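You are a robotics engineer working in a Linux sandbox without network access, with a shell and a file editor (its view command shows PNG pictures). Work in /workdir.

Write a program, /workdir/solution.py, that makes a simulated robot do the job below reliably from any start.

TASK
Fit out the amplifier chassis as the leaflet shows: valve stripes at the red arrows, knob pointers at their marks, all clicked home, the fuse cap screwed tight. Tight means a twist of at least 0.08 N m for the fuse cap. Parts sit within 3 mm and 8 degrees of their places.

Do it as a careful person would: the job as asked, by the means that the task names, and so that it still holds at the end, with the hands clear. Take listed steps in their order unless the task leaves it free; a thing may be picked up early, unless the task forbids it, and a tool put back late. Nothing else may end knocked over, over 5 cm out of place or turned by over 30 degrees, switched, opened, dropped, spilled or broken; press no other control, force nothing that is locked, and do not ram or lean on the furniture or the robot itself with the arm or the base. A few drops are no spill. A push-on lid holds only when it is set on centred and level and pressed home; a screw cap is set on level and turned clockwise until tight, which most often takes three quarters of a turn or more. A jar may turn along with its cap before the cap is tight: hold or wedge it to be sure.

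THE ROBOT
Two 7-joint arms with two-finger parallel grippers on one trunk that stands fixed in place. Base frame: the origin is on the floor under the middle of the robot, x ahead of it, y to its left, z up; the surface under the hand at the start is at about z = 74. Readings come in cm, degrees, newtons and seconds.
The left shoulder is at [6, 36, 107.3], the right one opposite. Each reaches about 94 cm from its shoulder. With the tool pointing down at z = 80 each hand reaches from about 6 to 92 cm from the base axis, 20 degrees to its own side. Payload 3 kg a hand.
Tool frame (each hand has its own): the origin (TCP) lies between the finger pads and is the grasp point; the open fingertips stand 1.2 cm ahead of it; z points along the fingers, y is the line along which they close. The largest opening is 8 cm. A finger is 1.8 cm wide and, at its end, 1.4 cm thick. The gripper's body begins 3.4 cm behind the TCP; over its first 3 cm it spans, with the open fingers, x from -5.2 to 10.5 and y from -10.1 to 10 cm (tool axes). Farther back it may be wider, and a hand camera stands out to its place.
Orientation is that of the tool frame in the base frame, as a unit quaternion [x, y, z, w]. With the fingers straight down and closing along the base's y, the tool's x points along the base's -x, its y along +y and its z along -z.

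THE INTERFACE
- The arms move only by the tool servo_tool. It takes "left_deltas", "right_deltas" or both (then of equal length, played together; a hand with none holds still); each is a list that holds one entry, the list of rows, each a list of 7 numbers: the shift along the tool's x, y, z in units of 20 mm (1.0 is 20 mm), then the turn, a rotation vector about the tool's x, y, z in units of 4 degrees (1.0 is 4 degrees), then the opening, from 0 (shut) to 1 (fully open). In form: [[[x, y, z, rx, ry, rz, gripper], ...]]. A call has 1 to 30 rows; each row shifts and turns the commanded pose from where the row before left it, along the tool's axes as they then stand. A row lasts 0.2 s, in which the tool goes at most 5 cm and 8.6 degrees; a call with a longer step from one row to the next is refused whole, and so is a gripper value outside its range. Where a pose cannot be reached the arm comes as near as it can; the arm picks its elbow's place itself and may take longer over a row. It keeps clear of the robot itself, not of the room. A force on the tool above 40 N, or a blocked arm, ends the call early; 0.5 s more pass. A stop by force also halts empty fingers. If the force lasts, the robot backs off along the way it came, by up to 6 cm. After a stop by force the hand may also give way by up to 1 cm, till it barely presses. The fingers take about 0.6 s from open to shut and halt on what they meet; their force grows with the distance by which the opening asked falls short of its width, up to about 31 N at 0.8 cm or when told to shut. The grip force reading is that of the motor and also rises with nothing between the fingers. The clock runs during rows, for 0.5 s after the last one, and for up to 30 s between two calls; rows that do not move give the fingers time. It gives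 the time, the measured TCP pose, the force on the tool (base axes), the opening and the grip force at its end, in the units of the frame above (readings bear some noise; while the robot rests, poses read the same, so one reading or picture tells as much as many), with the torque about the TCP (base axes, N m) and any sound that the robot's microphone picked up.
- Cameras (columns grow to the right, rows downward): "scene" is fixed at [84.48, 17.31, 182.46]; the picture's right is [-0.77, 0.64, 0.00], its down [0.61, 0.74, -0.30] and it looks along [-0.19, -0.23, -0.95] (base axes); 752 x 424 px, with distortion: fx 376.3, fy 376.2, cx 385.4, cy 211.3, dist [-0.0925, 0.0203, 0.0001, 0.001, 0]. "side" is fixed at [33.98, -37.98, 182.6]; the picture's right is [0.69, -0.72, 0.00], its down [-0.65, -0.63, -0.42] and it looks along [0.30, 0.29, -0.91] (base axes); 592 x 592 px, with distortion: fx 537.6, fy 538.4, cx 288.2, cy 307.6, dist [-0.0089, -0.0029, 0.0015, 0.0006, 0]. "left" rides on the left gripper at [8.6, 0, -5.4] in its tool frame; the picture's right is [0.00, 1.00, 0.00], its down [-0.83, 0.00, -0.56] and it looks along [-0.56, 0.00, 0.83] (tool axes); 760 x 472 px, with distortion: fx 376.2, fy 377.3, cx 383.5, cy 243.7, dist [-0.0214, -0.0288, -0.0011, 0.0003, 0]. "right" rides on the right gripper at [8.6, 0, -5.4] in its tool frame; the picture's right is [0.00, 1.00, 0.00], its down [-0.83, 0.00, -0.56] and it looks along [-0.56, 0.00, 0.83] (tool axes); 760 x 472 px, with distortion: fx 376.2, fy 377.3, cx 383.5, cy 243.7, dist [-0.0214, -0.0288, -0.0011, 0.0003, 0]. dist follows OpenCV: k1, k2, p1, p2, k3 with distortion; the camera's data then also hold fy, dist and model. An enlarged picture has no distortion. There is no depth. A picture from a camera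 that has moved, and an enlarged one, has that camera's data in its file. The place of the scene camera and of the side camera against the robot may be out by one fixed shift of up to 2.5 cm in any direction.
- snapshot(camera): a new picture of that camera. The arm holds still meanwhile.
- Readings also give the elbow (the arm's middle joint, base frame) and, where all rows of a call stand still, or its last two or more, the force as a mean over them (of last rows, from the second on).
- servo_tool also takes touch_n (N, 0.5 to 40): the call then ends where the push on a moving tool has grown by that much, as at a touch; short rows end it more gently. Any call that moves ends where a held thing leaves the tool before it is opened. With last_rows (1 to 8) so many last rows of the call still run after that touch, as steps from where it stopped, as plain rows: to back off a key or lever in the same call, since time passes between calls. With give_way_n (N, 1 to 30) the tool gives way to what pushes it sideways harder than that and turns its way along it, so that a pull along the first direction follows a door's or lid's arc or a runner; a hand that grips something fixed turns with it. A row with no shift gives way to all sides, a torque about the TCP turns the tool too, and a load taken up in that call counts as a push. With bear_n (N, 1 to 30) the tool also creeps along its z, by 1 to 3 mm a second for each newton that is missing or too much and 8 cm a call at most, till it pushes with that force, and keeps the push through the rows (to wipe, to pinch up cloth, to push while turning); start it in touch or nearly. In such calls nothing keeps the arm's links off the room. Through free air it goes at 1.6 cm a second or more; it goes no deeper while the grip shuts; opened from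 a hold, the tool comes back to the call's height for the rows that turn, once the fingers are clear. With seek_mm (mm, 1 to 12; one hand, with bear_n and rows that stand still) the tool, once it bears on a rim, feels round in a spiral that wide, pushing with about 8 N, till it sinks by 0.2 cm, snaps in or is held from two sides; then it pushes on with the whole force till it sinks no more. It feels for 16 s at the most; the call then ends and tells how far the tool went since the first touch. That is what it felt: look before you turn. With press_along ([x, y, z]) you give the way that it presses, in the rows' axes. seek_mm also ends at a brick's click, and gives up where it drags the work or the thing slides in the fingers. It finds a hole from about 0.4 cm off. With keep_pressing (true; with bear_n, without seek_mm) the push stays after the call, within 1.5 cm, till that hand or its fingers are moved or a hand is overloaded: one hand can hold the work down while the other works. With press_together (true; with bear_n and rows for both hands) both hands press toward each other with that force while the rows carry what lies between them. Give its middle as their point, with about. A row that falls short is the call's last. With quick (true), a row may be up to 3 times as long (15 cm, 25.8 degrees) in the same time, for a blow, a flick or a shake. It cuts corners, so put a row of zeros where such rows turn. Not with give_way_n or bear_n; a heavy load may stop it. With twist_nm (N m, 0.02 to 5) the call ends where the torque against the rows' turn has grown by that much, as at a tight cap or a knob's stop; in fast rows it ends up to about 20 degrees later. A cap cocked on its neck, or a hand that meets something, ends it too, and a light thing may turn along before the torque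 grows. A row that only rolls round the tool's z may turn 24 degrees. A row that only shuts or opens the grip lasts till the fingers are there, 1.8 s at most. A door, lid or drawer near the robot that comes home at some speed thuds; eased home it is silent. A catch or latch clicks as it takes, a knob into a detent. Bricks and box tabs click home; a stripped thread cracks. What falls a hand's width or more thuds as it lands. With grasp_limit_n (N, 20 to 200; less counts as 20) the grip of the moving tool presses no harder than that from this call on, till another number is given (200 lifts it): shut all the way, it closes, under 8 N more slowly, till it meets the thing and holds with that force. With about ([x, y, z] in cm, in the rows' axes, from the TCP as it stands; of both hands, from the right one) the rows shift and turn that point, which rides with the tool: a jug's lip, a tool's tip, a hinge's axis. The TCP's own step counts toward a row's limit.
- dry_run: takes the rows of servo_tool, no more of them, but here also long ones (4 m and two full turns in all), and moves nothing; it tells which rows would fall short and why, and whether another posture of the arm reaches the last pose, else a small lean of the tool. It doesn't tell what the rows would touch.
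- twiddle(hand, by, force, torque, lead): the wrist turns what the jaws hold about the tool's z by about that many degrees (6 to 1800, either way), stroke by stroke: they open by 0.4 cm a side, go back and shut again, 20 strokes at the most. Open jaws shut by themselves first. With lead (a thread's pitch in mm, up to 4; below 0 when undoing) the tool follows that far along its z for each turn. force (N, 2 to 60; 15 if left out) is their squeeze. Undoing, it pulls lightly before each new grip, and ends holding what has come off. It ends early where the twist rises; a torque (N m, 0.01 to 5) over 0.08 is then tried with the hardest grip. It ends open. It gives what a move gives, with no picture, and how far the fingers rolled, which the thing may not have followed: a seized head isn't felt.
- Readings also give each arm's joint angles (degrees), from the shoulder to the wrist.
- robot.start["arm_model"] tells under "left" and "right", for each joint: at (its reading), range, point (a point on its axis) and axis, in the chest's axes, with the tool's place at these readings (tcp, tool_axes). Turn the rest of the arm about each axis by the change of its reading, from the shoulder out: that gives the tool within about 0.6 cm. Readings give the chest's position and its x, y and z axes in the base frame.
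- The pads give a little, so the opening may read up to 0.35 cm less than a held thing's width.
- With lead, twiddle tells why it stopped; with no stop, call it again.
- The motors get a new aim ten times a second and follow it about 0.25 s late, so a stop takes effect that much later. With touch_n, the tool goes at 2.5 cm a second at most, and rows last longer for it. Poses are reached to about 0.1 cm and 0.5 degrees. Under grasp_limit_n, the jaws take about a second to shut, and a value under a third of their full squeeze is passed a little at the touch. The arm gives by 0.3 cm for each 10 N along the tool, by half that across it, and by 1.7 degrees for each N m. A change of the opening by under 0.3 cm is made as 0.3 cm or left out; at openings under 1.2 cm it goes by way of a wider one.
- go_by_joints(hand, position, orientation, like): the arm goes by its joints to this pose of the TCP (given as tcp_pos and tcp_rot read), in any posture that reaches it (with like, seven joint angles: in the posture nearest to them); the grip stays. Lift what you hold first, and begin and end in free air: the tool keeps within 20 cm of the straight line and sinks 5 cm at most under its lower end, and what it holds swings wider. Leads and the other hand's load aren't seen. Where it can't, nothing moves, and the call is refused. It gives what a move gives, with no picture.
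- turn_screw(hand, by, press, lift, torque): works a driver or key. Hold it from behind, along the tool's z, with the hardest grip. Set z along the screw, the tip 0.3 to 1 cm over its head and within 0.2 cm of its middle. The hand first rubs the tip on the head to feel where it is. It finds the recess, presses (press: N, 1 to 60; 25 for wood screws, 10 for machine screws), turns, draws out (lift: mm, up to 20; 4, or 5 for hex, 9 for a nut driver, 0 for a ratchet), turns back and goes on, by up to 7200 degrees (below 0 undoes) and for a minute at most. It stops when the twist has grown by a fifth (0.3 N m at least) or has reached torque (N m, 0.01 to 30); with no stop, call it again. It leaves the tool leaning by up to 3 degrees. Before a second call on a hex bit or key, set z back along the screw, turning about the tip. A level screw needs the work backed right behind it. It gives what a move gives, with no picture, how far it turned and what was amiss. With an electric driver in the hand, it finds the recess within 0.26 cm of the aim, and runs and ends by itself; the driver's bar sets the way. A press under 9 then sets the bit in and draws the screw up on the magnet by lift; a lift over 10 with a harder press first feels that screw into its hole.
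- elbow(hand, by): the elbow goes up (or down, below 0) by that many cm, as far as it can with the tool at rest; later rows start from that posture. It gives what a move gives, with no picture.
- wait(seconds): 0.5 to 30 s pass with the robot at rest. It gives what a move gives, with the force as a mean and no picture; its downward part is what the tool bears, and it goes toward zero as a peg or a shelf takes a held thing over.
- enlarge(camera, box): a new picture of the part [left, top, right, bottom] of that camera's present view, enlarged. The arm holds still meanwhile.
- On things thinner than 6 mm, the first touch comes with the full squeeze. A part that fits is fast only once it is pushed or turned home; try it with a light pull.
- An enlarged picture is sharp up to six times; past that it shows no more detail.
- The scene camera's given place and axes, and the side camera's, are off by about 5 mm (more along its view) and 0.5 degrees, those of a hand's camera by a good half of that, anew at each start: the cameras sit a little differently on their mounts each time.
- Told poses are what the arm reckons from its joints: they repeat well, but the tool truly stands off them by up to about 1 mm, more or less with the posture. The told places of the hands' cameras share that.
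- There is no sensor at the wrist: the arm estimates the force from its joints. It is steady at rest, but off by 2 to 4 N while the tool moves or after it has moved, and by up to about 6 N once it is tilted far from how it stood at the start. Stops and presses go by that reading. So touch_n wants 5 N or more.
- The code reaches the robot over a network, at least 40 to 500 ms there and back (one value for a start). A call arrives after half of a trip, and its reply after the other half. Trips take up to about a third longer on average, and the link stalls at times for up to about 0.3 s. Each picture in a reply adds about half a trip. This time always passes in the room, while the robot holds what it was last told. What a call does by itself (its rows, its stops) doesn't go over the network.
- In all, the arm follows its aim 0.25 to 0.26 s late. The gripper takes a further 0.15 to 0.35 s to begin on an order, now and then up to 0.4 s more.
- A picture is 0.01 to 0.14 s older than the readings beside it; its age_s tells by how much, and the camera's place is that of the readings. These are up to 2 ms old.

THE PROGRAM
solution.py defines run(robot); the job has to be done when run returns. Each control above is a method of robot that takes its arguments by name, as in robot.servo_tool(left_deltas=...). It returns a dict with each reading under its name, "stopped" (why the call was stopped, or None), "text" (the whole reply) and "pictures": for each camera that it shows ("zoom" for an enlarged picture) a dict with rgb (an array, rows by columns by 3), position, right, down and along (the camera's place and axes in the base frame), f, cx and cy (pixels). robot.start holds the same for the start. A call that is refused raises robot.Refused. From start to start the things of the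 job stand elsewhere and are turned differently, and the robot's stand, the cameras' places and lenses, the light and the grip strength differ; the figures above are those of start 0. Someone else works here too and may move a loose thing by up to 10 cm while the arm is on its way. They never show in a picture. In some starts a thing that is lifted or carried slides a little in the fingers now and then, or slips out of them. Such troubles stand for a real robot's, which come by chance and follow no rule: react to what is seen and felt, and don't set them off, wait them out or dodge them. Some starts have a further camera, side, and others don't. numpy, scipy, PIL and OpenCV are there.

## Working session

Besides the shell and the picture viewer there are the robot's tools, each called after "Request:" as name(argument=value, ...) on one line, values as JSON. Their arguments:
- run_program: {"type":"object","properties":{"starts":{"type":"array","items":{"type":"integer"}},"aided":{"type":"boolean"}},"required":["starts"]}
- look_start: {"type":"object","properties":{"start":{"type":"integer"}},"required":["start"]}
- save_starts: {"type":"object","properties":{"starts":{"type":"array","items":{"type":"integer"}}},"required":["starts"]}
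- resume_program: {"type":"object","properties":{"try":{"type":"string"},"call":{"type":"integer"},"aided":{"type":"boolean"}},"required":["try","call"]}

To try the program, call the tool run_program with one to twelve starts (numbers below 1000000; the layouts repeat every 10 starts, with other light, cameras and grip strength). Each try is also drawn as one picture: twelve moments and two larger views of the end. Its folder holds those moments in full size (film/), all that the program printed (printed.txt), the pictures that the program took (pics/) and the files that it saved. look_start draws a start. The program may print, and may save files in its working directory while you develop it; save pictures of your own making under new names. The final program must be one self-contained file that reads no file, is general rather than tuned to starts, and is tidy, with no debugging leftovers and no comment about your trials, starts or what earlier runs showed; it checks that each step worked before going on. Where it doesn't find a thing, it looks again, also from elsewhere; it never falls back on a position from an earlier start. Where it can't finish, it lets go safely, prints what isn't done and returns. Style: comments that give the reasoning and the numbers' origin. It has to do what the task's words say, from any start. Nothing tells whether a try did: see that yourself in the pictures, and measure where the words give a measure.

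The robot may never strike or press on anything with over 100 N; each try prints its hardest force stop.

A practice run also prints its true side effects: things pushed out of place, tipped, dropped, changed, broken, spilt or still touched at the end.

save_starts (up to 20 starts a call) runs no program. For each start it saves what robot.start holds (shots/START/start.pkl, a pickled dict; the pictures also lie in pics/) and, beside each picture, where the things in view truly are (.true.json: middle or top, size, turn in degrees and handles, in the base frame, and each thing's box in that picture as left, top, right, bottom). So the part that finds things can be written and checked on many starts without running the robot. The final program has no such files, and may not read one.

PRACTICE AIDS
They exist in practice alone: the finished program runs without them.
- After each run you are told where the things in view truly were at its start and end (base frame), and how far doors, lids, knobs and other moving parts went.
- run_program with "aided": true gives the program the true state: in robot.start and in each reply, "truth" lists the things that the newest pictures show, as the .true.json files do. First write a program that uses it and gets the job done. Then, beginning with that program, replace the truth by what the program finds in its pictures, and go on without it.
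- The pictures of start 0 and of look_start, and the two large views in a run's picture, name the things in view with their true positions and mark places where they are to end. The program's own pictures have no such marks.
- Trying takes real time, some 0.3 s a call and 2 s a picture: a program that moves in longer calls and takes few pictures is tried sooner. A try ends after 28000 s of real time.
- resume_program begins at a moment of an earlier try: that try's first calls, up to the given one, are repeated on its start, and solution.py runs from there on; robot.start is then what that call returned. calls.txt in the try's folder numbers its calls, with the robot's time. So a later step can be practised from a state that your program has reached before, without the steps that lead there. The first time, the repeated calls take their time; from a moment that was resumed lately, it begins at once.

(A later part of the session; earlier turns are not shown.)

```bash
cd /workdir; python3 -c "
import cv2,numpy as np,pickle
ims=[]
for s in range(10):
    d=pickle.load(open(f'shots/{s}/start.pkl','rb'))
    print(s,list(d['pictures']),d['left_tcp_pos'],d['right_tcp_pos'],d['pictures']['scene']['position'],d['chest position'], d['arm_model']['left']['point'][0],d['pictures']['left']['f'],d['pictures']['left']['rgb'].shape,d['pictures']['left']['dist'])
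    ims.append(d['pictures']['scene']['rgb'][:,:,::-1])
for s in range(10,20):
    d=pickle.load(open(f'shots/{s}/start.pkl','rb'))
    print(s,list(d['pictures']),d['left_tcp_pos'],d['right_tcp_pos'],d['pictures']['scene']['position'],d['chest position'], d['arm_model']['left']['point'][0],d['pictures']['left']['f'],d['pictures']['left']['rgb'].shape,d['pictures']['left']['dist'])
cv2.imwrite('pics/sc_a.png',np.vstack([np.hstack(ims[0:2]),np.hstack(ims[2:4]),np.hstack(ims[4:6])]))
cv2.imwrite('pics/sc_b.png',np.vstack([np.hstack(ims[6:8]),np.hstack(ims[8:10])]))
"
```

```text
0 ['scene', 'right', 'left', 'side'] [48.88, 23.31, 104.61] [60.5, -22.87, 102.66] [ 84.48  17.31 182.46] [0.01, 0.0, 107.33] [6.0, 36.0, 0.0] 376.2 (472, 760, 3) [-0.0214 -0.0288 -0.0011  0.0003  0.    ]
1 ['scene', 'right', 'left', 'side'] [60.26, 16.0, 105.73] [54.68, -29.89, 105.7] [ 81.26 -20.5  185.13] [-0.01, 0.0, 107.31] [6.0, 36.0, 0.0] 376.2 (472, 760, 3) [-0.0214 -0.0288 -0.0011  0.0003  0.    ]
2 ['scene', 'right', 'left', 'side'] [54.61, 25.08, 111.01] [51.87, -17.1, 102.04] [ 42.56 -29.38 182.15] [-0.01, -0.0, 107.31] [6.0, 36.0, 0.0] 376.2 (472, 760, 3) [-0.0214 -0.0288 -0.0011  0.0003  0.    ]
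3 ['scene', 'right', 'left', 'side'] [60.65, 26.1, 106.77] [54.49, -26.47, 104.19] [ 83.51  -4.7  188.2 ] [-0.0, 0.01, 107.29] [6.0, 36.0, 0.0] 376.2 (472, 760, 3) [-0.0214 -0.0288 -0.0011  0.0003  0.    ]
4 ['scene', 'right', 'left', 'side'] [56.83, 12.14, 110.84] [60.08, -31.26, 111.69] [ 95.58   8.29 179.68] [0.01, -0.01, 107.29] [6.0, 36.0, 0.0] 376.2 (472, 760, 3) [-0.0214 -0.0288 -0.0011  0.0003  0.    ]
5 ['scene', 'right', 'left', 'side'] [50.39, 33.33, 108.32] [48.99, -15.41, 108.39] [ 62.95  -6.84 188.69] [-0.0, 0.01, 107.32] [6.0, 36.0, 0.0] 376.2 (472, 760, 3) [-0.0214 -0.0288 -0.0011  0.0003  0.    ]
6 ['scene', 'right', 'left', 'side'] [55.75, 14.02, 103.21] [47.65, -23.72, 109.98] [ 32.92 -33.81 178.55] [0.01, 0.01, 107.31] [6.0, 36.0, 0.0] 376.2 (472, 760, 3) [-0.0214 -0.0288 -0.0011  0.0003  0.    ]
7 ['scene', 'right', 'left', 'side'] [65.31, 11.34, 106.5] [52.18, -33.34, 104.8] [ 88.34  -5.54 184.61] [0.02, -0.01, 107.31] [6.0, 36.0, 0.0] 376.2 (472, 760, 3) [-0.0214 -0.0288 -0.0011  0.0003  0.    ]
8 ['scene', 'right', 'left', 'side'] [53.89, 18.37, 105.97] [57.07, -23.05, 106.28] [ 99.75 -14.36 180.67] [-0.0, -0.0, 107.3] [6.0, 36.0, 0.0] 376.2 (472, 760, 3) [-0.0214 -0.0288 -0.0011  0.0003  0.    ]
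9 ['scene', 'right', 'left', 'side'] [66.54, 15.68, 102.64] [42.36, -30.71, 108.78] [ 40.93 -29.12 183.69] [0.02, 0.01, 107.31] [6.0, 36.0, 0.0] 376.2 (472, 760, 3) [-0.0214 -0.0288 -0.0011  0.0003  0.    ]
10 ['scene', 'right', 'left', 'side'] [52.31, 21.66, 106.54] [64.99, -20.2, 110.11] [ 79.66  11.81 185.23] [0.0, -0.0, 107.27] [6.0, 36.0, 0.0] 376.2 (472, 760, 3) [-0.0214 -0.0288 -0.0011  0.0003  0.    ]
11 ['scene', 'right', 'left', 'side'] [52.42, 12.66, 110.94] [44.77, -30.33, 104.4] [ 82.34 -13.9  185.14] [0.01, -0.01, 107.31] [6.0, 36.0, 0.0] 376.2 (472, 760, 3) [-0.0214 -0.0288 -0.0011  0.0003  0.    ]
12 ['scene', 'right', 'left', 'side'] [53.23, 23.83, 103.0] [45.99, -23.22, 111.59] [ 64.74 -13.85 187.52] [0.02, -0.01, 107.29] [6.0, 36.0, 0.0] 376.2 (472, 760, 3) [-0.0214 -0.0288 -0.0011  0.0003  0.    ]
13 ['scene', 'right', 'left', 'side'] [47.17, 23.07, 107.36] [60.09, -30.0, 106.09] [100.39  -4.24 183.75] [0.01, -0.03, 107.31] [6.0, 36.0, 0.0] 376.2 (472, 760, 3) [-0.0214 -0.0288 -0.0011  0.0003  0.    ]
14 ['scene', 'right', 'left', 'side'] [53.41, 11.03, 108.63] [32.24, -68.73, 103.66] [ 60.29 -12.75 193.86] [-0.02, 0.01, 107.31] [6.0, 36.0, 0.0] 376.2 (472, 760, 3) [-0.0214 -0.0288 -0.0011  0.0003  0.    ]
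15 ['scene', 'right', 'left', 'side'] [50.54, 37.87, 107.75] [51.64, -11.86, 109.59] [ 93.45  12.71 185.04] [-0.01, -0.0, 107.28] [6.0, 36.0, 0.0] 376.2 (472, 760, 3) [-0.0214 -0.0288 -0.0011  0.0003  0.    ]
16 ['scene', 'right', 'left', 'side'] [58.55, 19.67, 107.65] [57.4, -34.83, 109.85] [ 97.34 -28.05 179.92] [-0.01, 0.0, 107.3] [6.0, 36.0, 0.0] 376.2 (472, 760, 3) [-0.0214 -0.0288 -0.0011  0.0003  0.    ]
17 ['scene', 'right', 'left', 'side'] [55.44, 19.02, 106.64] [48.68, -26.06, 101.21] [ 37.12 -38.02 179.42] [-0.0, 0.01, 107.31] [6.0, 36.0, 0.0] 376.2 (472, 760, 3) [-0.0214 -0.0288 -0.0011  0.0003  0.    ]
18 ['scene', 'right', 'left', 'side'] [51.48, 19.07, 104.11] [49.62, -20.39, 111.2] [ 41.71 -34.45 181.73] [-0.0, 0.01, 107.32] [6.0, 36.0, 0.0] 376.2 (472, 760, 3) [-0.0214 -0.0288 -0.0011  0.0003  0.    ]
19 ['scene', 'right', 'left', 'side'] [62.05, 13.31, 106.7] [43.06, -31.45, 109.01] [ 33.74 -31.97 180.97] [-0.0, -0.02, 107.3] [6.0, 36.0, 0.0] 376.2 (472, 760, 3) [-0.0214 -0.0288 -0.0011  0.0003  0.    ]
```

View /workdir/pics/sc_a.png

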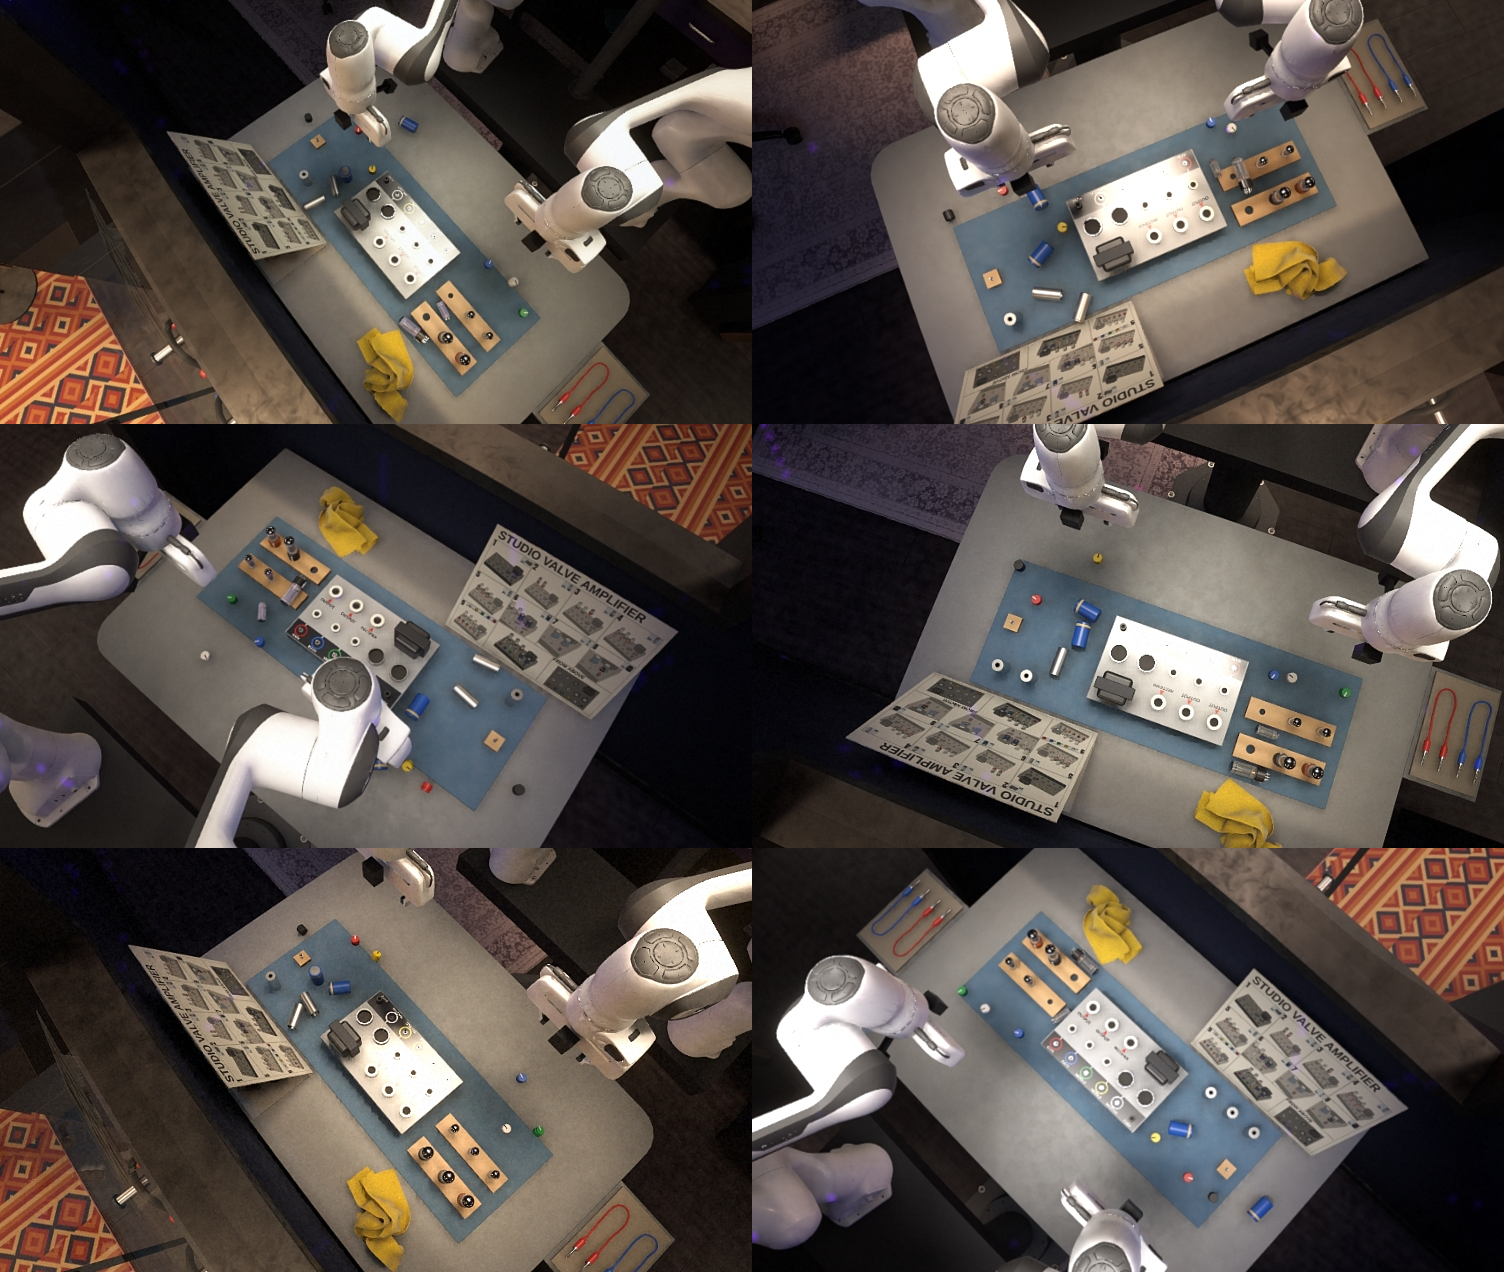

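View /workdir/pics/sc_b.png

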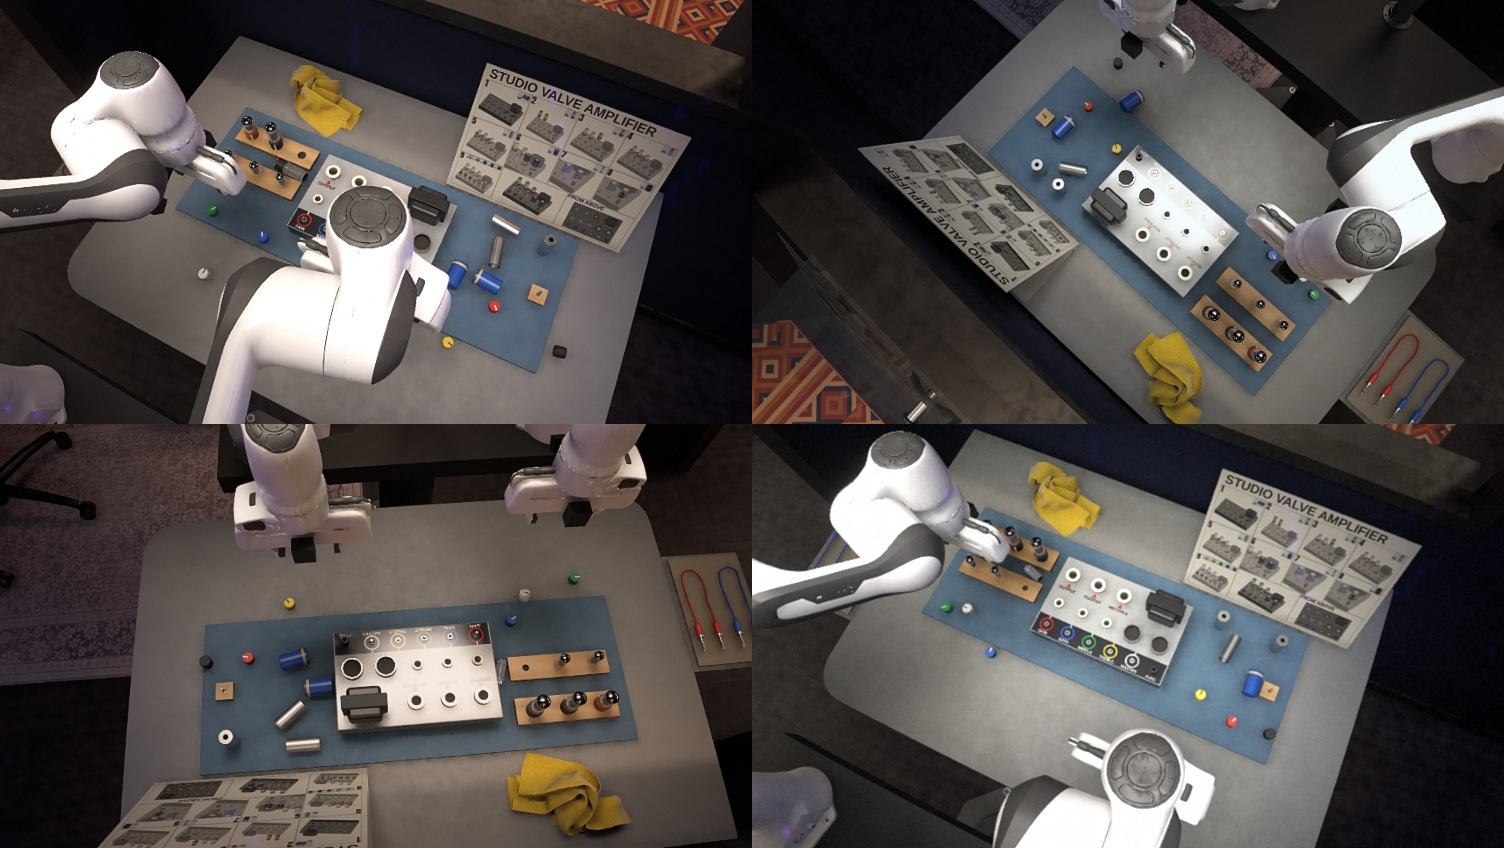

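```bash
cd /workdir; mkdir -p dev; cat > dev/base.py <<'E'
import numpy as np, cv2, pickle
from scipy.spatial.transform import Rotation as Rot
def pose(r,h): return np.array(r[h+'_tcp_pos'],float), Rot.from_quat(r[h+'_tcp_rot']).as_matrix()
DOWN=np.array([[-1,0,0],[0,1,0],[0,0,-1.]])
def rz(d): return Rot.from_euler('z',d,degrees=True).as_matrix()
def ry(d): return Rot.from_euler('y',d,degrees=True).as_matrix()
def rx(d): return Rot.from_euler('x',d,degrees=True).as_matrix()
def rows_to(p0,R0,p1,R1,g,step=4.0,ang=8.0):
    rv=Rot.from_matrix(R0.T@R1).as_rotvec(degrees=True)
    n=int(max(1,np.ceil(np.linalg.norm(p1-p0)/step),np.ceil(np.linalg.norm(rv)/ang)))
    rows=[];R=R0.copy()
    for i in range(n):
        d=R.T@(p1-p0)/n
        rows.append([*(d/2),*(rv/n/4),g]); R=R@Rot.from_rotvec(rv/n,degrees=True).as_matrix()
    return [[float(v) for v in r] for r in rows]
class B:
    def __init__(s,robot): s.r=robot; s.last=robot.start
    def move(s,h,p,R,g=1.0,step=4.0,**kw):
        p0,R0=pose(s.last,h)
        rows=rows_to(p0,R0,np.array(p,float),R,g,step)
        for i in range(0,len(rows),30):
            s.last=s.r.servo_tool(**{h+'_deltas':[rows[i:i+30]]},**kw)
        return s.last
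E
cat > solution.py <<'E'
exec(open('/workdir/dev/base.py').read())
def run(robot):
    b=B(robot)
    print(robot.start.keys())
    print(robot.start.get('truth'))
    print([a for a in dir(robot) if not a.startswith('_')])
    r=b.move('right',[62,-30,105],ry(-20)@DOWN)
    print(r.keys()); print(r['text']); print(list(r['pictures']))
    r=robot.snapshot(camera='right'); print(r.keys()); print(r['text']); print(r.get('truth'))
    r=b.move('right',[62,-30,100],ry(-20)@DOWN)
    r=robot.snapshot(camera='right')
    r=robot.enlarge(camera='right',box=[190,100,570,340]); print(r['text']); print({k:(v if k!='rgb' else v.shape) for k,v in r['pictures']['zoom'].items()})
    r=robot.enlarge(camera='scene',box=[440,90,690,300])
E
cat solution.py >/dev/null
```

```text
(no output)
```

Request:
run_program(starts=[2], aided=true)

```text
start 2: the program ran to its end; ended at 5 s after 6 calls; force stops 0; side effects: none; picture: runs/002_start2/film.png
truly, at the start (base frame, cm): amplifier chassis middle [71.5, -1.0, 80.1], turned -90.0 degrees; glass fuse middle [71.0, -40.0, 76.4], turned -90.0 degrees; small valve middle [71.0, 36.0, 78.1], turned -90.0 degrees; screening can middle [75.6, -28.9, 76.2], turned 172.0 degrees; small valve middle [71.0, 29.0, 78.1], turned -90.0 degrees; screening can middle [85.4, -28.3, 76.2], turned 10.0 degrees; small valve middle [62.7, 24.9, 75.8], turned 131.0 degrees; screening can middle [81.5, -38.0, 78.0], turned -90.0 degrees; output valve middle [80.0, 29.0, 79.7], turned -65.0 degrees; output valve middle [71.8, 21.6, 77.5], turned 107.0 degrees; rectifier valve middle [80.0, 36.0, 78.9], turned -55.0 degrees; filter capacitor middle [52.3, -21.1, 75.7], turned 121.0 degrees; filter capacitor middle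 [66.6, -21.2, 76.6], turned 93.0 degrees; red pointer knob middle [53.3, -33.5, 75.1], turned 96.0 degrees; blue pointer knob middle [56.3, 19.8, 75.7], turned 50.0 degrees; green pointer knob middle [60.7, 33.8, 75.7], turned 27.0 degrees
truly, at the end (base frame, cm): amplifier chassis middle [71.5, -1.0, 80.1], turned -90.0 degrees; glass fuse middle [71.0, -40.0, 76.4], turned -90.0 degrees; small valve middle [71.0, 36.0, 78.1], turned -90.0 degrees; screening can middle [75.6, -28.9, 76.2], turned 172.0 degrees; small valve middle [71.0, 29.0, 78.1], turned -90.0 degrees; screening can middle [85.4, -28.3, 76.2], turned 10.0 degrees; small valve middle [62.7, 24.9, 75.8], turned 131.0 degrees; screening can middle [81.5, -38.0, 78.0], turned -90.0 degrees; output valve middle [80.0, 29.0, 79.7], turned -65.0 degrees; output valve middle [71.8, 21.6, 77.5], turned 107.0 degrees; rectifier valve middle [80.0, 36.0, 78.9], turned -55.0 degrees; filter capacitor middle [52.3, -21.1, 75.7], turned 121.0 degrees; filter capacitor middle [66.6, -21.2, 76.6], turned 93.0 degrees; red pointer knob middle [53.3, -33.5, 75.1], turned 96.0 degrees; blue pointer knob middle [56.3, 19.8, 75.7], turned 50.0 degrees; green pointer knob middle [60.7, 33.8, 75.7], turned 27.0 degrees

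taken
[{'name': 'amplifier chassis', 'centre': [71.5, -1.0, 80.1], 'size': [32.0, 20.0, 10.6], 'yaw': -90.0, 'tilt': 0, 'foot_top_z': [74.8, 85.4]}, {'name': 'glass fuse', 'centre': [71.0, -40.0, 76.4], 'size': [0.6, 0.6, 3.2], 'yaw': -90.0, 'tilt': 0, 'foot_top_z': [74.8, 78.0]}, {'name': 'small valve', 'centre': [71.0, 36.0, 78.1], 'size': [2.0, 2.0, 5.7], 'yaw': -90.0, 'tilt': 0, 'foot_top_z': [75.3, 81.0]}, {'name': 'screening can', 'centre': [75.6, -28.9, 76.2], 'size': [2.8, 2.8, 6.5], 'yaw': 172.0, 'tilt': 90, 'foot_top_z': [74.4, 78.0]}, {'name': 'small valve', 'centre': [71.0, 29.0, 78.1], 'size': [2.0, 2.0, 5.7], 'yaw': -90.0, 'tilt': 0, 'foot_top_z': [75.3, 81.0]}, {'name': 'screening can', 'centre': [85.4, -28.3, 76.2], 'size': [2.8, 2.8, 6.5], 'yaw': 10.0, 'tilt': 90, 'foot_top_z': [74.5, 77.9]}, {'name': 'small valve', 'centre': [62.7, 24.9, 75.8], 'size': [2.0, 2.0, 5.7], 'yaw': 131.0, 'tilt': 90, 'foot_top_z': [74.4, 77.2]}, {'name': 'screening can', 'centre': [81.5, -38.0, 78.0], 'size': [2.8, 2.8, 6.5], 'yaw': -90.0, 'tilt': 0, 'foot_top_z': [74.8, 81.3]}, {'name': 'output valve', 'centre': [80.0, 29.0, 79.7], 'size': [3.2, 3.2, 9.3], 'yaw': -65.0, 'tilt': 0, 'foot_top_z': [75.1, 84.4]}, {'name': 'output valve', 'centre': [71.8, 21.6, 77.5], 'size': [3.2, 3.2, 9.3], 'yaw': 107.0, 'tilt': 92, 'foot_top_z': [75.4, 79.6]}, {'name': 'rectifier valve', 'centre': [80.0, 36.0, 78.9], 'size': [3.2, 3.2, 7.7], 'yaw': -55.0, 'tilt': 0, 'foot_top_z': [75.1, 82.8]}, {'name': 'filter capacitor', 'centre': [52.3, -21.1, 75.7], 'size': [3.5, 3.5, 5.8], 'yaw': 121.0, 'tilt': 90, 'foot_top_z': [74.0, 77.5]}, {'name': 'filter capacitor', 'centre': [66.6, -21.2, 76.6], 'size': [3.5, 3.5, 5.8], 'yaw': 93.0, 'tilt': 90, 'foot_top_z': [74.6, 78.5]}, {'name': 'red pointer knob',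 'centre': [53.3, -33.5, 75.1], 'size': [2.3, 2.3, 1.8], 'yaw': 96.0, 'tilt': 90, 'foot_top_z': [73.5, 76.7]}, {'name': 'blue pointer knob', 'centre': [56.3, 19.8, 75.7], 'size': [2.3, 2.3, 1.8], 'yaw': 50.0, 'tilt': 0, 'foot_top_z': [74.8, 76.6]}, {'name': 'green pointer knob', 'centre': [60.7, 33.8, 75.7], 'size': [2.3, 2.3, 1.8], 'yaw': 27.0, 'tilt': 0, 'foot_top_z': [74.8, 76.6]}]
1.95 times; it has an f, cx and cy of its own
{'position': array([ 52.31, -29.94, 101.91]), 'right': array([-0.001 ,  1.    , -0.0016]), 'down': array([0.5839, 0.0018, 0.8118]), 'along': array([ 8.118e-01, -1.000e-04, -5.839e-01]), 'f': 733.7, 'cx': 387.2, 'cy': 282.8, 'age_s': 0.09, 'rgb': (473, 760, 3)}
```

```bash
cd /workdir; ls -R runs/002_start2; cut -c1-1200 runs/002_start2/printed.txt; cat runs/002_start2/calls.txt
```

```text
runs/002_start2:
calls.txt
film
film.png
pics
printed.txt
solution.py

runs/002_start2/film:
00_0s.png
01_0s.png
02_0s.png
03_0s.png
04_0s.png
05_0s.png
06_5s.png
07_5s.png
08_5s.png
09_5s.png
10_5s.png
11_5s.png

runs/002_start2/pics:
000_left.json
000_left.png
000_right.json
000_right.png
000_scene.json
000_scene.png
000_side.json
000_side.png
002_right.json
002_right.png
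004_right.json
004_right.png
005_zoom.json
005_zoom.png
006_zoom.json
006_zoom.png
dict_keys(['stopped', 'text', 'clock', 'left_tcp_pos', 'left_tcp_rot', 'left_ft_force', 'left_moment', 'left_opening', 'left_grip_force', 'left_joint angles', 'left_elbow', 'right_tcp_pos', 'right_tcp_rot', 'right_ft_force', 'right_moment', 'right_opening', 'right_grip_force', 'right_joint angles', 'right_elbow', 'chest position', 'chest axes', 'truth', 'pictures', 'arm_model'])
[{'name': 'amplifier chassis', 'centre': [71.5, -1.0, 80.1], 'size': [32.0, 20.0, 10.6], 'yaw': -90.0, 'tilt': 0, 'foot_top_z': [74.8, 85.4]}, {'name': 'glass fuse', 'centre': [71.0, -40.0, 76.4], 'size': [0.6, 0.6, 3.2], 'yaw': -90.0, 'tilt': 0, 'foot_top_z': [74.8, 78.0]}, {'name': 'small valve', 'centre': [71.0, 36.0, 78.1], 'size': [2.0, 2.0, 5.7], 'yaw': -90.0, 'tilt': 0, 'foot_top_z': [75.3, 81.0]}, {'name': 'screening can', 'centre': [75.6, -28.9, 76.2], 'size': [2.8, 2.8, 6.5], 'yaw': 172.0, 'tilt': 90, 'foot_top_z': [74.4, 78.0]}, {'name': 'small valve', 'centre': [71.0, 29.0, 78.1], 'size': [2.0, 2.0, 5.7], 'yaw': -90.0, 'tilt': 0, 'foot_top_z': [75.3, 81.0]}, {'name': 'screening can', 'centre': [85.4, -28.3, 76.2], 'size': [2.8, 2.8, 6.5], 'yaw': 10.0, 'tilt': 90, 'foot_top_z': [74.5, 77.9]}, {'name': 'small valve', 'centre': [62.7, 24.9, 75.8], 'size': [2.0, 2.0, 5.7], 'yaw': 131.0, 'tilt': 90, 'foot_top_z': [74.4, 77.2]}, {'name': 'screening can', 'centre': [81.5, -38.0, 78.0], 'size': [2.8, 2.8, 6.5], 'yaw': -90.0, 'tilt': 0, 'foot_top_z': [74.8, 81.3]}, {'name': 'output valve', 'centre': [80.0, 29.0, 79.7], 'size': [3.2, 3.2, 9.3], 'yaw': -65.0, 'tilt': 0, 'foot_top_
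['Refused', 'start']
dict_keys(['stopped', 'text', 'clock', 'left_tcp_pos', 'left_tcp_rot', 'left_ft_force', 'left_moment', 'left_opening', 'left_grip_force', 'left_joint angles', 'left_elbow', 'right_tcp_pos', 'right_tcp_rot', 'right_ft_force', 'right_moment', 'right_opening', 'right_grip_force', 'right_joint angles', 'right_elbow', "right joints allow a turn about the tool's z of", 'chest position', 'chest axes', 'truth', 'pictures'])
clock: 1.8
left_tcp_pos: [54.61, 25.08, 111.02]
left_tcp_rot: [0.0, 1.0, 0.0, 0.0]
left_ft_force: [-0.7, 0.0, -0.9]
left_moment: [-0.11, -0.09, 0.07]
left_opening: 8.0
left_grip_force: 0.0
left_joint angles: [6.6, -10.1, 5.8, 124.2, 1.1, 65.9, 11.7]
left_elbow: [8.42, 34.91, 139.91]
right_tcp_pos: [61.97, -30.02, 105.06]
right_tcp_rot: [-0.001, 0.985, 0.0, 0.175]
right_ft_force: [-1.0, 0.2, 0.1]
right_moment: [0.17, -0.29, -0.09]
right_opening: 8.0
right_grip_force: 0.0
right_joint angles: [9.2, -4.1, -2.9, 133.3, -4.6, 30.9, 9.8]
right_elbow: [12.0, -35.5, 139.39]
right joints allow a turn about the tool's z of: [110.0, -220.0]
chest position: [-0.01, -0.01, 107.31]
chest axes: [[1.0, 0.0, 0.0], [0.0, 1.0, 0.0001], [0.0, -0.0001, 1.0]]
[]
dict_keys(['stopped', 'text', 'taken', 'truth', 'pictures'])
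taken
[{'name': 'amplifier chassis', 'centre': [71.5, -1.0, 80.1], 'size': [32.0, 20.0, 10.6], 'yaw': -90.0, 'tilt': 0, 'foot_top_z': [74.8, 85.4]}, {'name': 'glass fuse', 'centre': [71.0, -40.0, 76.4], 'size': [0.6, 0.6, 3.2], 'yaw': -90.0, 'tilt': 0, 'foot_top_z': [74.8, 78.0]}, {'name': 'small valve', 'centre': [71.0, 36.0, 78.1], 'size': [2.0, 2.0, 5.7], 'yaw': -90.0, 'tilt': 0, 'foot_top_z': [75.3, 81.0]}, {'name': 'screening can', 'centre': [75.6, -28.9, 76.2], 'size': [2.8, 2.8, 6.5], 'yaw': 172.0, 'tilt': 90, 'foot_top_z': [74.4, 78.0]}, {'name': 'small valve', 'centre': [71.0, 29.0, 78.1], 'size': [2.0, 2.0, 5.7], 'yaw': -90.0, 'tilt': 0, 'foot_top_z': [75.3, 81.0]}, {'name': 'screening can', 'centre': [85.4, -28.3, 76.2], 'size': [2.8, 2.8, 6.5], 'yaw': 10.0, 'tilt': 90, 'foot_top_z': [74.5, 77.9]}, {'name': 'small valve', 'centre': [62.7, 24.9, 75.8], 'size': [2.0, 2.0, 5.7], 'yaw': 131.0, 'tilt': 90, 'foot_top_z': [74.4, 77.2]}, {'name': 'screening can', 'centre': [81.5, -38.0, 78.0], 'size': [2.8, 2.8, 6.5], 'yaw': -90.0, 'tilt': 0, 'foot_top_z': [74.8, 81.3]}, {'name': 'output valve', 'centre': [80.0, 29.0, 79.7], 'size': [3.2, 3.2, 9.3], 'yaw': -65.0, 'tilt': 0, 'foot_top_
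1.95 times; it has an f, cx and cy of its own
{'position': array([ 52.31, -29.94, 101.91]), 'right': array([-0.001 ,  1.    , -0.0016]), 'down': array([0.5839, 0.0018, 0.8118]), 'along': array([ 8.118e-01, -1.000e-04, -5.839e-01]), 'f': 733.7, 'cx': 387.2, 'cy': 282.8, 'age_s': 0.09, 'rgb': (473, 760, 3)}
1 1.8 s servo_tool
2 2.0 s snapshot
3 3.3 s servo_tool
4 3.6 s snapshot
5 3.9 s enlarge
6 4.3 s enlarge
```

View /workdir/runs/002_start2/film.png

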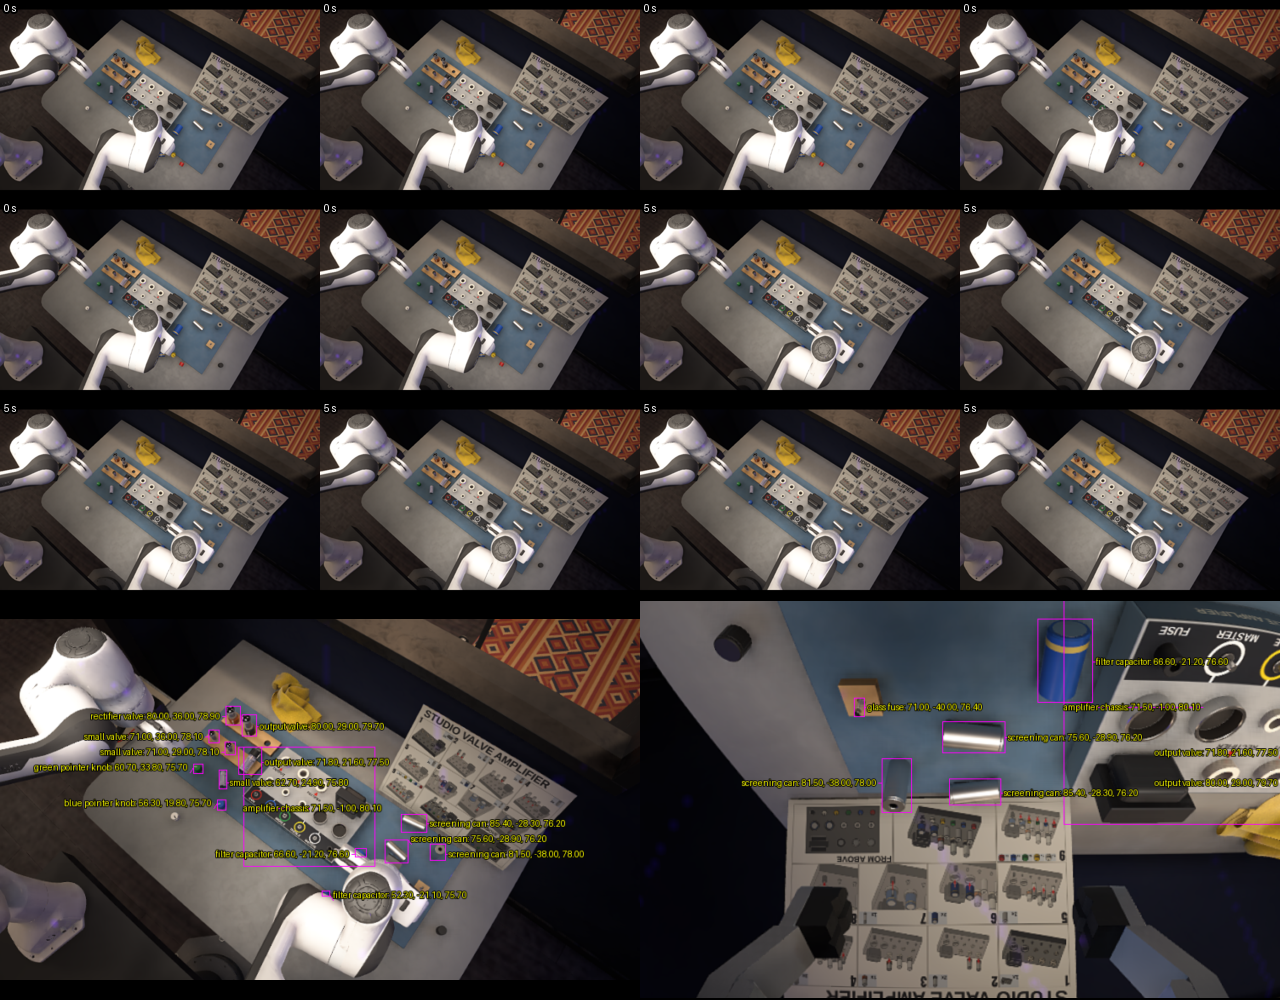

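```bash
cd /workdir; cat > solution.py <<'E'
exec(open('/workdir/dev/base.py').read())
def run(robot):
    b=B(robot)
    r=b.move('right',[70,-31,112],ry(-25)@DOWN)
    r=robot.snapshot(camera='right')
    r=b.move('right',[74,-31,108],ry(-30)@DOWN)
    r=robot.snapshot(camera='right')
    for y in (20,130,240):
        for x in (160,310,460):
            r=robot.enlarge(camera='right',box=[x,y,x+190,y+118])
E
python3 - <<'E'
import cv2
im=cv2.imread('/workdir/runs/002_start2/pics/006_zoom.png'); print(im.shape)
E
```

```text
(421, 752, 3)
```

Request:
run_program(starts=[2])

```text
start 2: the program ran to its end; ended at 8 s after 13 calls; force stops 0; side effects: none; picture: runs/003_start2/film.png
truly, at the start (base frame, cm): amplifier chassis middle [71.5, -1.0, 80.1], turned -90.0 degrees; glass fuse middle [71.0, -40.0, 76.4], turned -90.0 degrees; small valve middle [71.0, 36.0, 78.1], turned -90.0 degrees; screening can middle [75.6, -28.9, 76.2], turned 172.0 degrees; small valve middle [71.0, 29.0, 78.1], turned -90.0 degrees; screening can middle [85.4, -28.3, 76.2], turned 10.0 degrees; small valve middle [62.7, 24.9, 75.8], turned 131.0 degrees; screening can middle [81.5, -38.0, 78.0], turned -90.0 degrees; output valve middle [80.0, 29.0, 79.7], turned -65.0 degrees; output valve middle [71.8, 21.6, 77.5], turned 107.0 degrees; rectifier valve middle [80.0, 36.0, 78.9], turned -55.0 degrees; filter capacitor middle [52.3, -21.1, 75.7], turned 121.0 degrees; filter capacitor middle [66.6, -21.2, 76.6], turned 93.0 degrees; red pointer knob middle [53.3, -33.5, 75.1], turned 96.0 degrees; blue pointer knob middle [56.3, 19.8, 75.7], turned 50.0 degrees; green pointer knob middle [60.7, 33.8, 75.7], turned 27.0 degrees
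truly, at the end (base frame, cm): amplifier chassis middle [71.5, -1.0, 80.1], turned -90.0 degrees; glass fuse middle [71.0, -40.0, 76.4], turned -90.0 degrees; small valve middle [71.0, 36.0, 78.1], turned -90.0 degrees; screening can middle [75.6, -28.9, 76.2], turned 172.0 degrees; small valve middle [71.0, 29.0, 78.1], turned -90.0 degrees; screening can middle [85.4, -28.3, 76.2], turned 10.0 degrees; small valve middle [62.7, 24.9, 75.8], turned 131.0 degrees; screening can middle [81.5, -38.0, 78.0], turned -90.0 degrees; output valve middle [80.0, 29.0, 79.7], turned -65.0 degrees; output valve middle [71.8, 21.6, 77.5], turned 107.0 degrees; rectifier valve middle [80.0, 36.0, 78.9], turned -55.0 degrees; filter capacitor middle [52.3, -21.1, 75.7], turned 121.0 degrees; filter capacitor middle [66.6, -21.2, 76.6], turned 93.0 degrees; red pointer knob middle [53.3, -33.5, 75.1], turned 96.0 degrees; blue pointer knob middle [56.3, 19.8, 75.7], turned 50.0 degrees; green pointer knob middle [60.7, 33.8, 75.7], turned 27.0 degrees
```

View /workdir/runs/002_start2/pics/006_zoom.png

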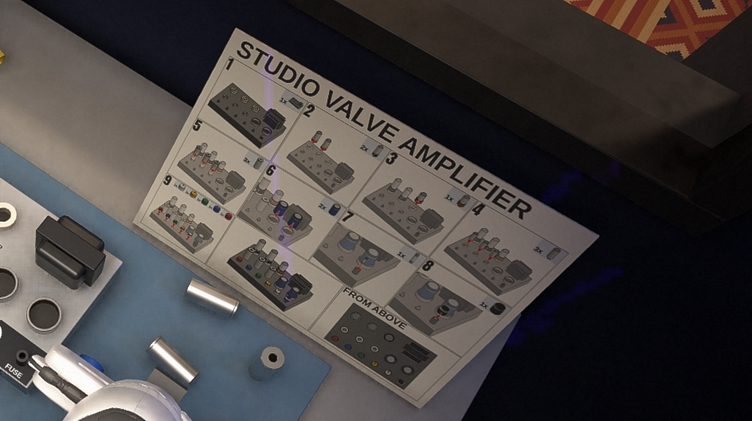

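```bash
cd /workdir; python3 - <<'E'
import cv2,glob,json,numpy as np
d='runs/003_start2/pics/'
print(sorted(glob.glob(d+'*.png')))
def load(f):
    j=json.load(open(f[:-4]+'.json')); j['im']=cv2.imread(f); return j
ref=load(d+'004_right.png')
cv2.imwrite('pics/a.png',ref['im'][::-1,::-1])
S=4
out=np.zeros((472*S,760*S,3),np.uint8)
for f in sorted(glob.glob(d+'*zoom.png')):
    z=load(f); print({k:v for k,v in z.items() if k!='im'},z['im'].shape)
    K=np.array([[z['f'],0,z['cx']],[0,z['f'],z['cy']],[0,0,1]])
    K2=np.array([[376*S,0,380*S],[0,376*S,236*S],[0,0,1]])
    Ra=np.array([z['right'],z['down'],z['along']]);Rb=np.array([ref['right'],ref['down'],ref['along']])
    H=K2@Rb@Ra.T@np.linalg.inv(K)
    w=cv2.warpPerspective(z['im'],H,(760*S,472*S)); m=cv2.warpPerspective(np.ones_like(z['im']),H,(760*S,472*S),flags=cv2.INTER_NEAREST)>0
    out[m]=w[m]
cv2.imwrite('pics/leaf.png',out[::-1,::-1][400:1850,400:2500])
E
```

```text
['runs/003_start2/pics/000_left.png', 'runs/003_start2/pics/000_right.png', 'runs/003_start2/pics/000_scene.png', 'runs/003_start2/pics/000_side.png', 'runs/003_start2/pics/002_right.png', 'runs/003_start2/pics/004_right.png', 'runs/003_start2/pics/005_zoom.png', 'runs/003_start2/pics/006_zoom.png', 'runs/003_start2/pics/007_zoom.png', 'runs/003_start2/pics/009_zoom.png', 'runs/003_start2/pics/010_zoom.png', 'runs/003_start2/pics/011_zoom.png', 'runs/003_start2/pics/012_zoom.png', 'runs/003_start2/pics/013_zoom.png', 'runs/003_start2/pics/014_zoom.png']
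{'position': [64.07, -31.01, 108.17], 'right': [0.0023, 1.0, 0.0003], 'down': [0.4316, -0.0013, 0.9021], 'along': [0.9021, -0.0019, -0.4316], 'f': 1429.5, 'cx': 882.1, 'cy': 873.6, 'age_s': 0.066} (473, 760, 3)
{'position': [64.06, -31.01, 108.18], 'right': [0.0022, 1.0, 0.0003], 'down': [0.4315, -0.0013, 0.9021], 'along': [0.9021, -0.0019, -0.4315], 'f': 1475.1, 'cx': 294.2, 'cy': 886.4, 'age_s': 0.068} (473, 760, 3)
{'position': [64.07, -31.01, 108.19], 'right': [0.0023, 1.0, 0.0004], 'down': [0.4315, -0.0013, 0.9021], 'along': [0.9021, -0.0019, -0.4316], 'f': 1398.8, 'cx': -280.2, 'cy': 865.0, 'age_s': 0.094} (473, 760, 3)
{'position': [64.07, -31.01, 108.19], 'right': [0.0022, 1.0, 0.0003], 'down': [0.4316, -0.0013, 0.9021], 'along': [0.9021, -0.0019, -0.4316], 'f': 1477.5, 'cx': 891.8, 'cy': 453.2, 'age_s': 0.083} (473, 760, 3)
{'position': [64.07, -31.01, 108.18], 'right': [0.0022, 1.0, 0.0003], 'down': [0.4316, -0.0013, 0.9021], 'along': [0.9021, -0.0019, -0.4316], 'f': 1499.6, 'cx': 293.8, 'cy': 454.2, 'age_s': 0.076} (473, 760, 3)
{'position': [64.07, -31.01, 108.18], 'right': [0.0022, 1.0, 0.0003], 'down': [0.4316, -0.0013, 0.9021], 'along': [0.9021, -0.0019, -0.4316], 'f': 1457.0, 'cx': -296.6, 'cy': 451.7, 'age_s': 0.088} (473, 760, 3)
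{'position': [64.07, -31.01, 108.18], 'right': [0.0022, 1.0, 0.0003], 'down': [0.4316, -0.0013, 0.9021], 'along': [0.9021, -0.0019, -0.4316], 'f': 1474.7, 'cx': 891.5, 'cy': 15.7, 'age_s': 0.08} (473, 760, 3)
{'position': [64.07, -31.01, 108.18], 'right': [0.0022, 1.0, 0.0003], 'down': [0.4316, -0.0013, 0.9021], 'along': [0.9021, -0.0019, -0.4316], 'f': 1496.7, 'cx': 293.7, 'cy': 15.4, 'age_s': 0.073} (473, 760, 3)
{'position': [64.07, -31.01, 108.18], 'right': [0.0022, 1.0, 0.0003], 'down': [0.4316, -0.0013, 0.9021], 'along': [0.9021, -0.0019, -0.4316], 'f': 1453.3, 'cx': -295.9, 'cy': 17.0, 'age_s': 0.065} (473, 760, 3)
```

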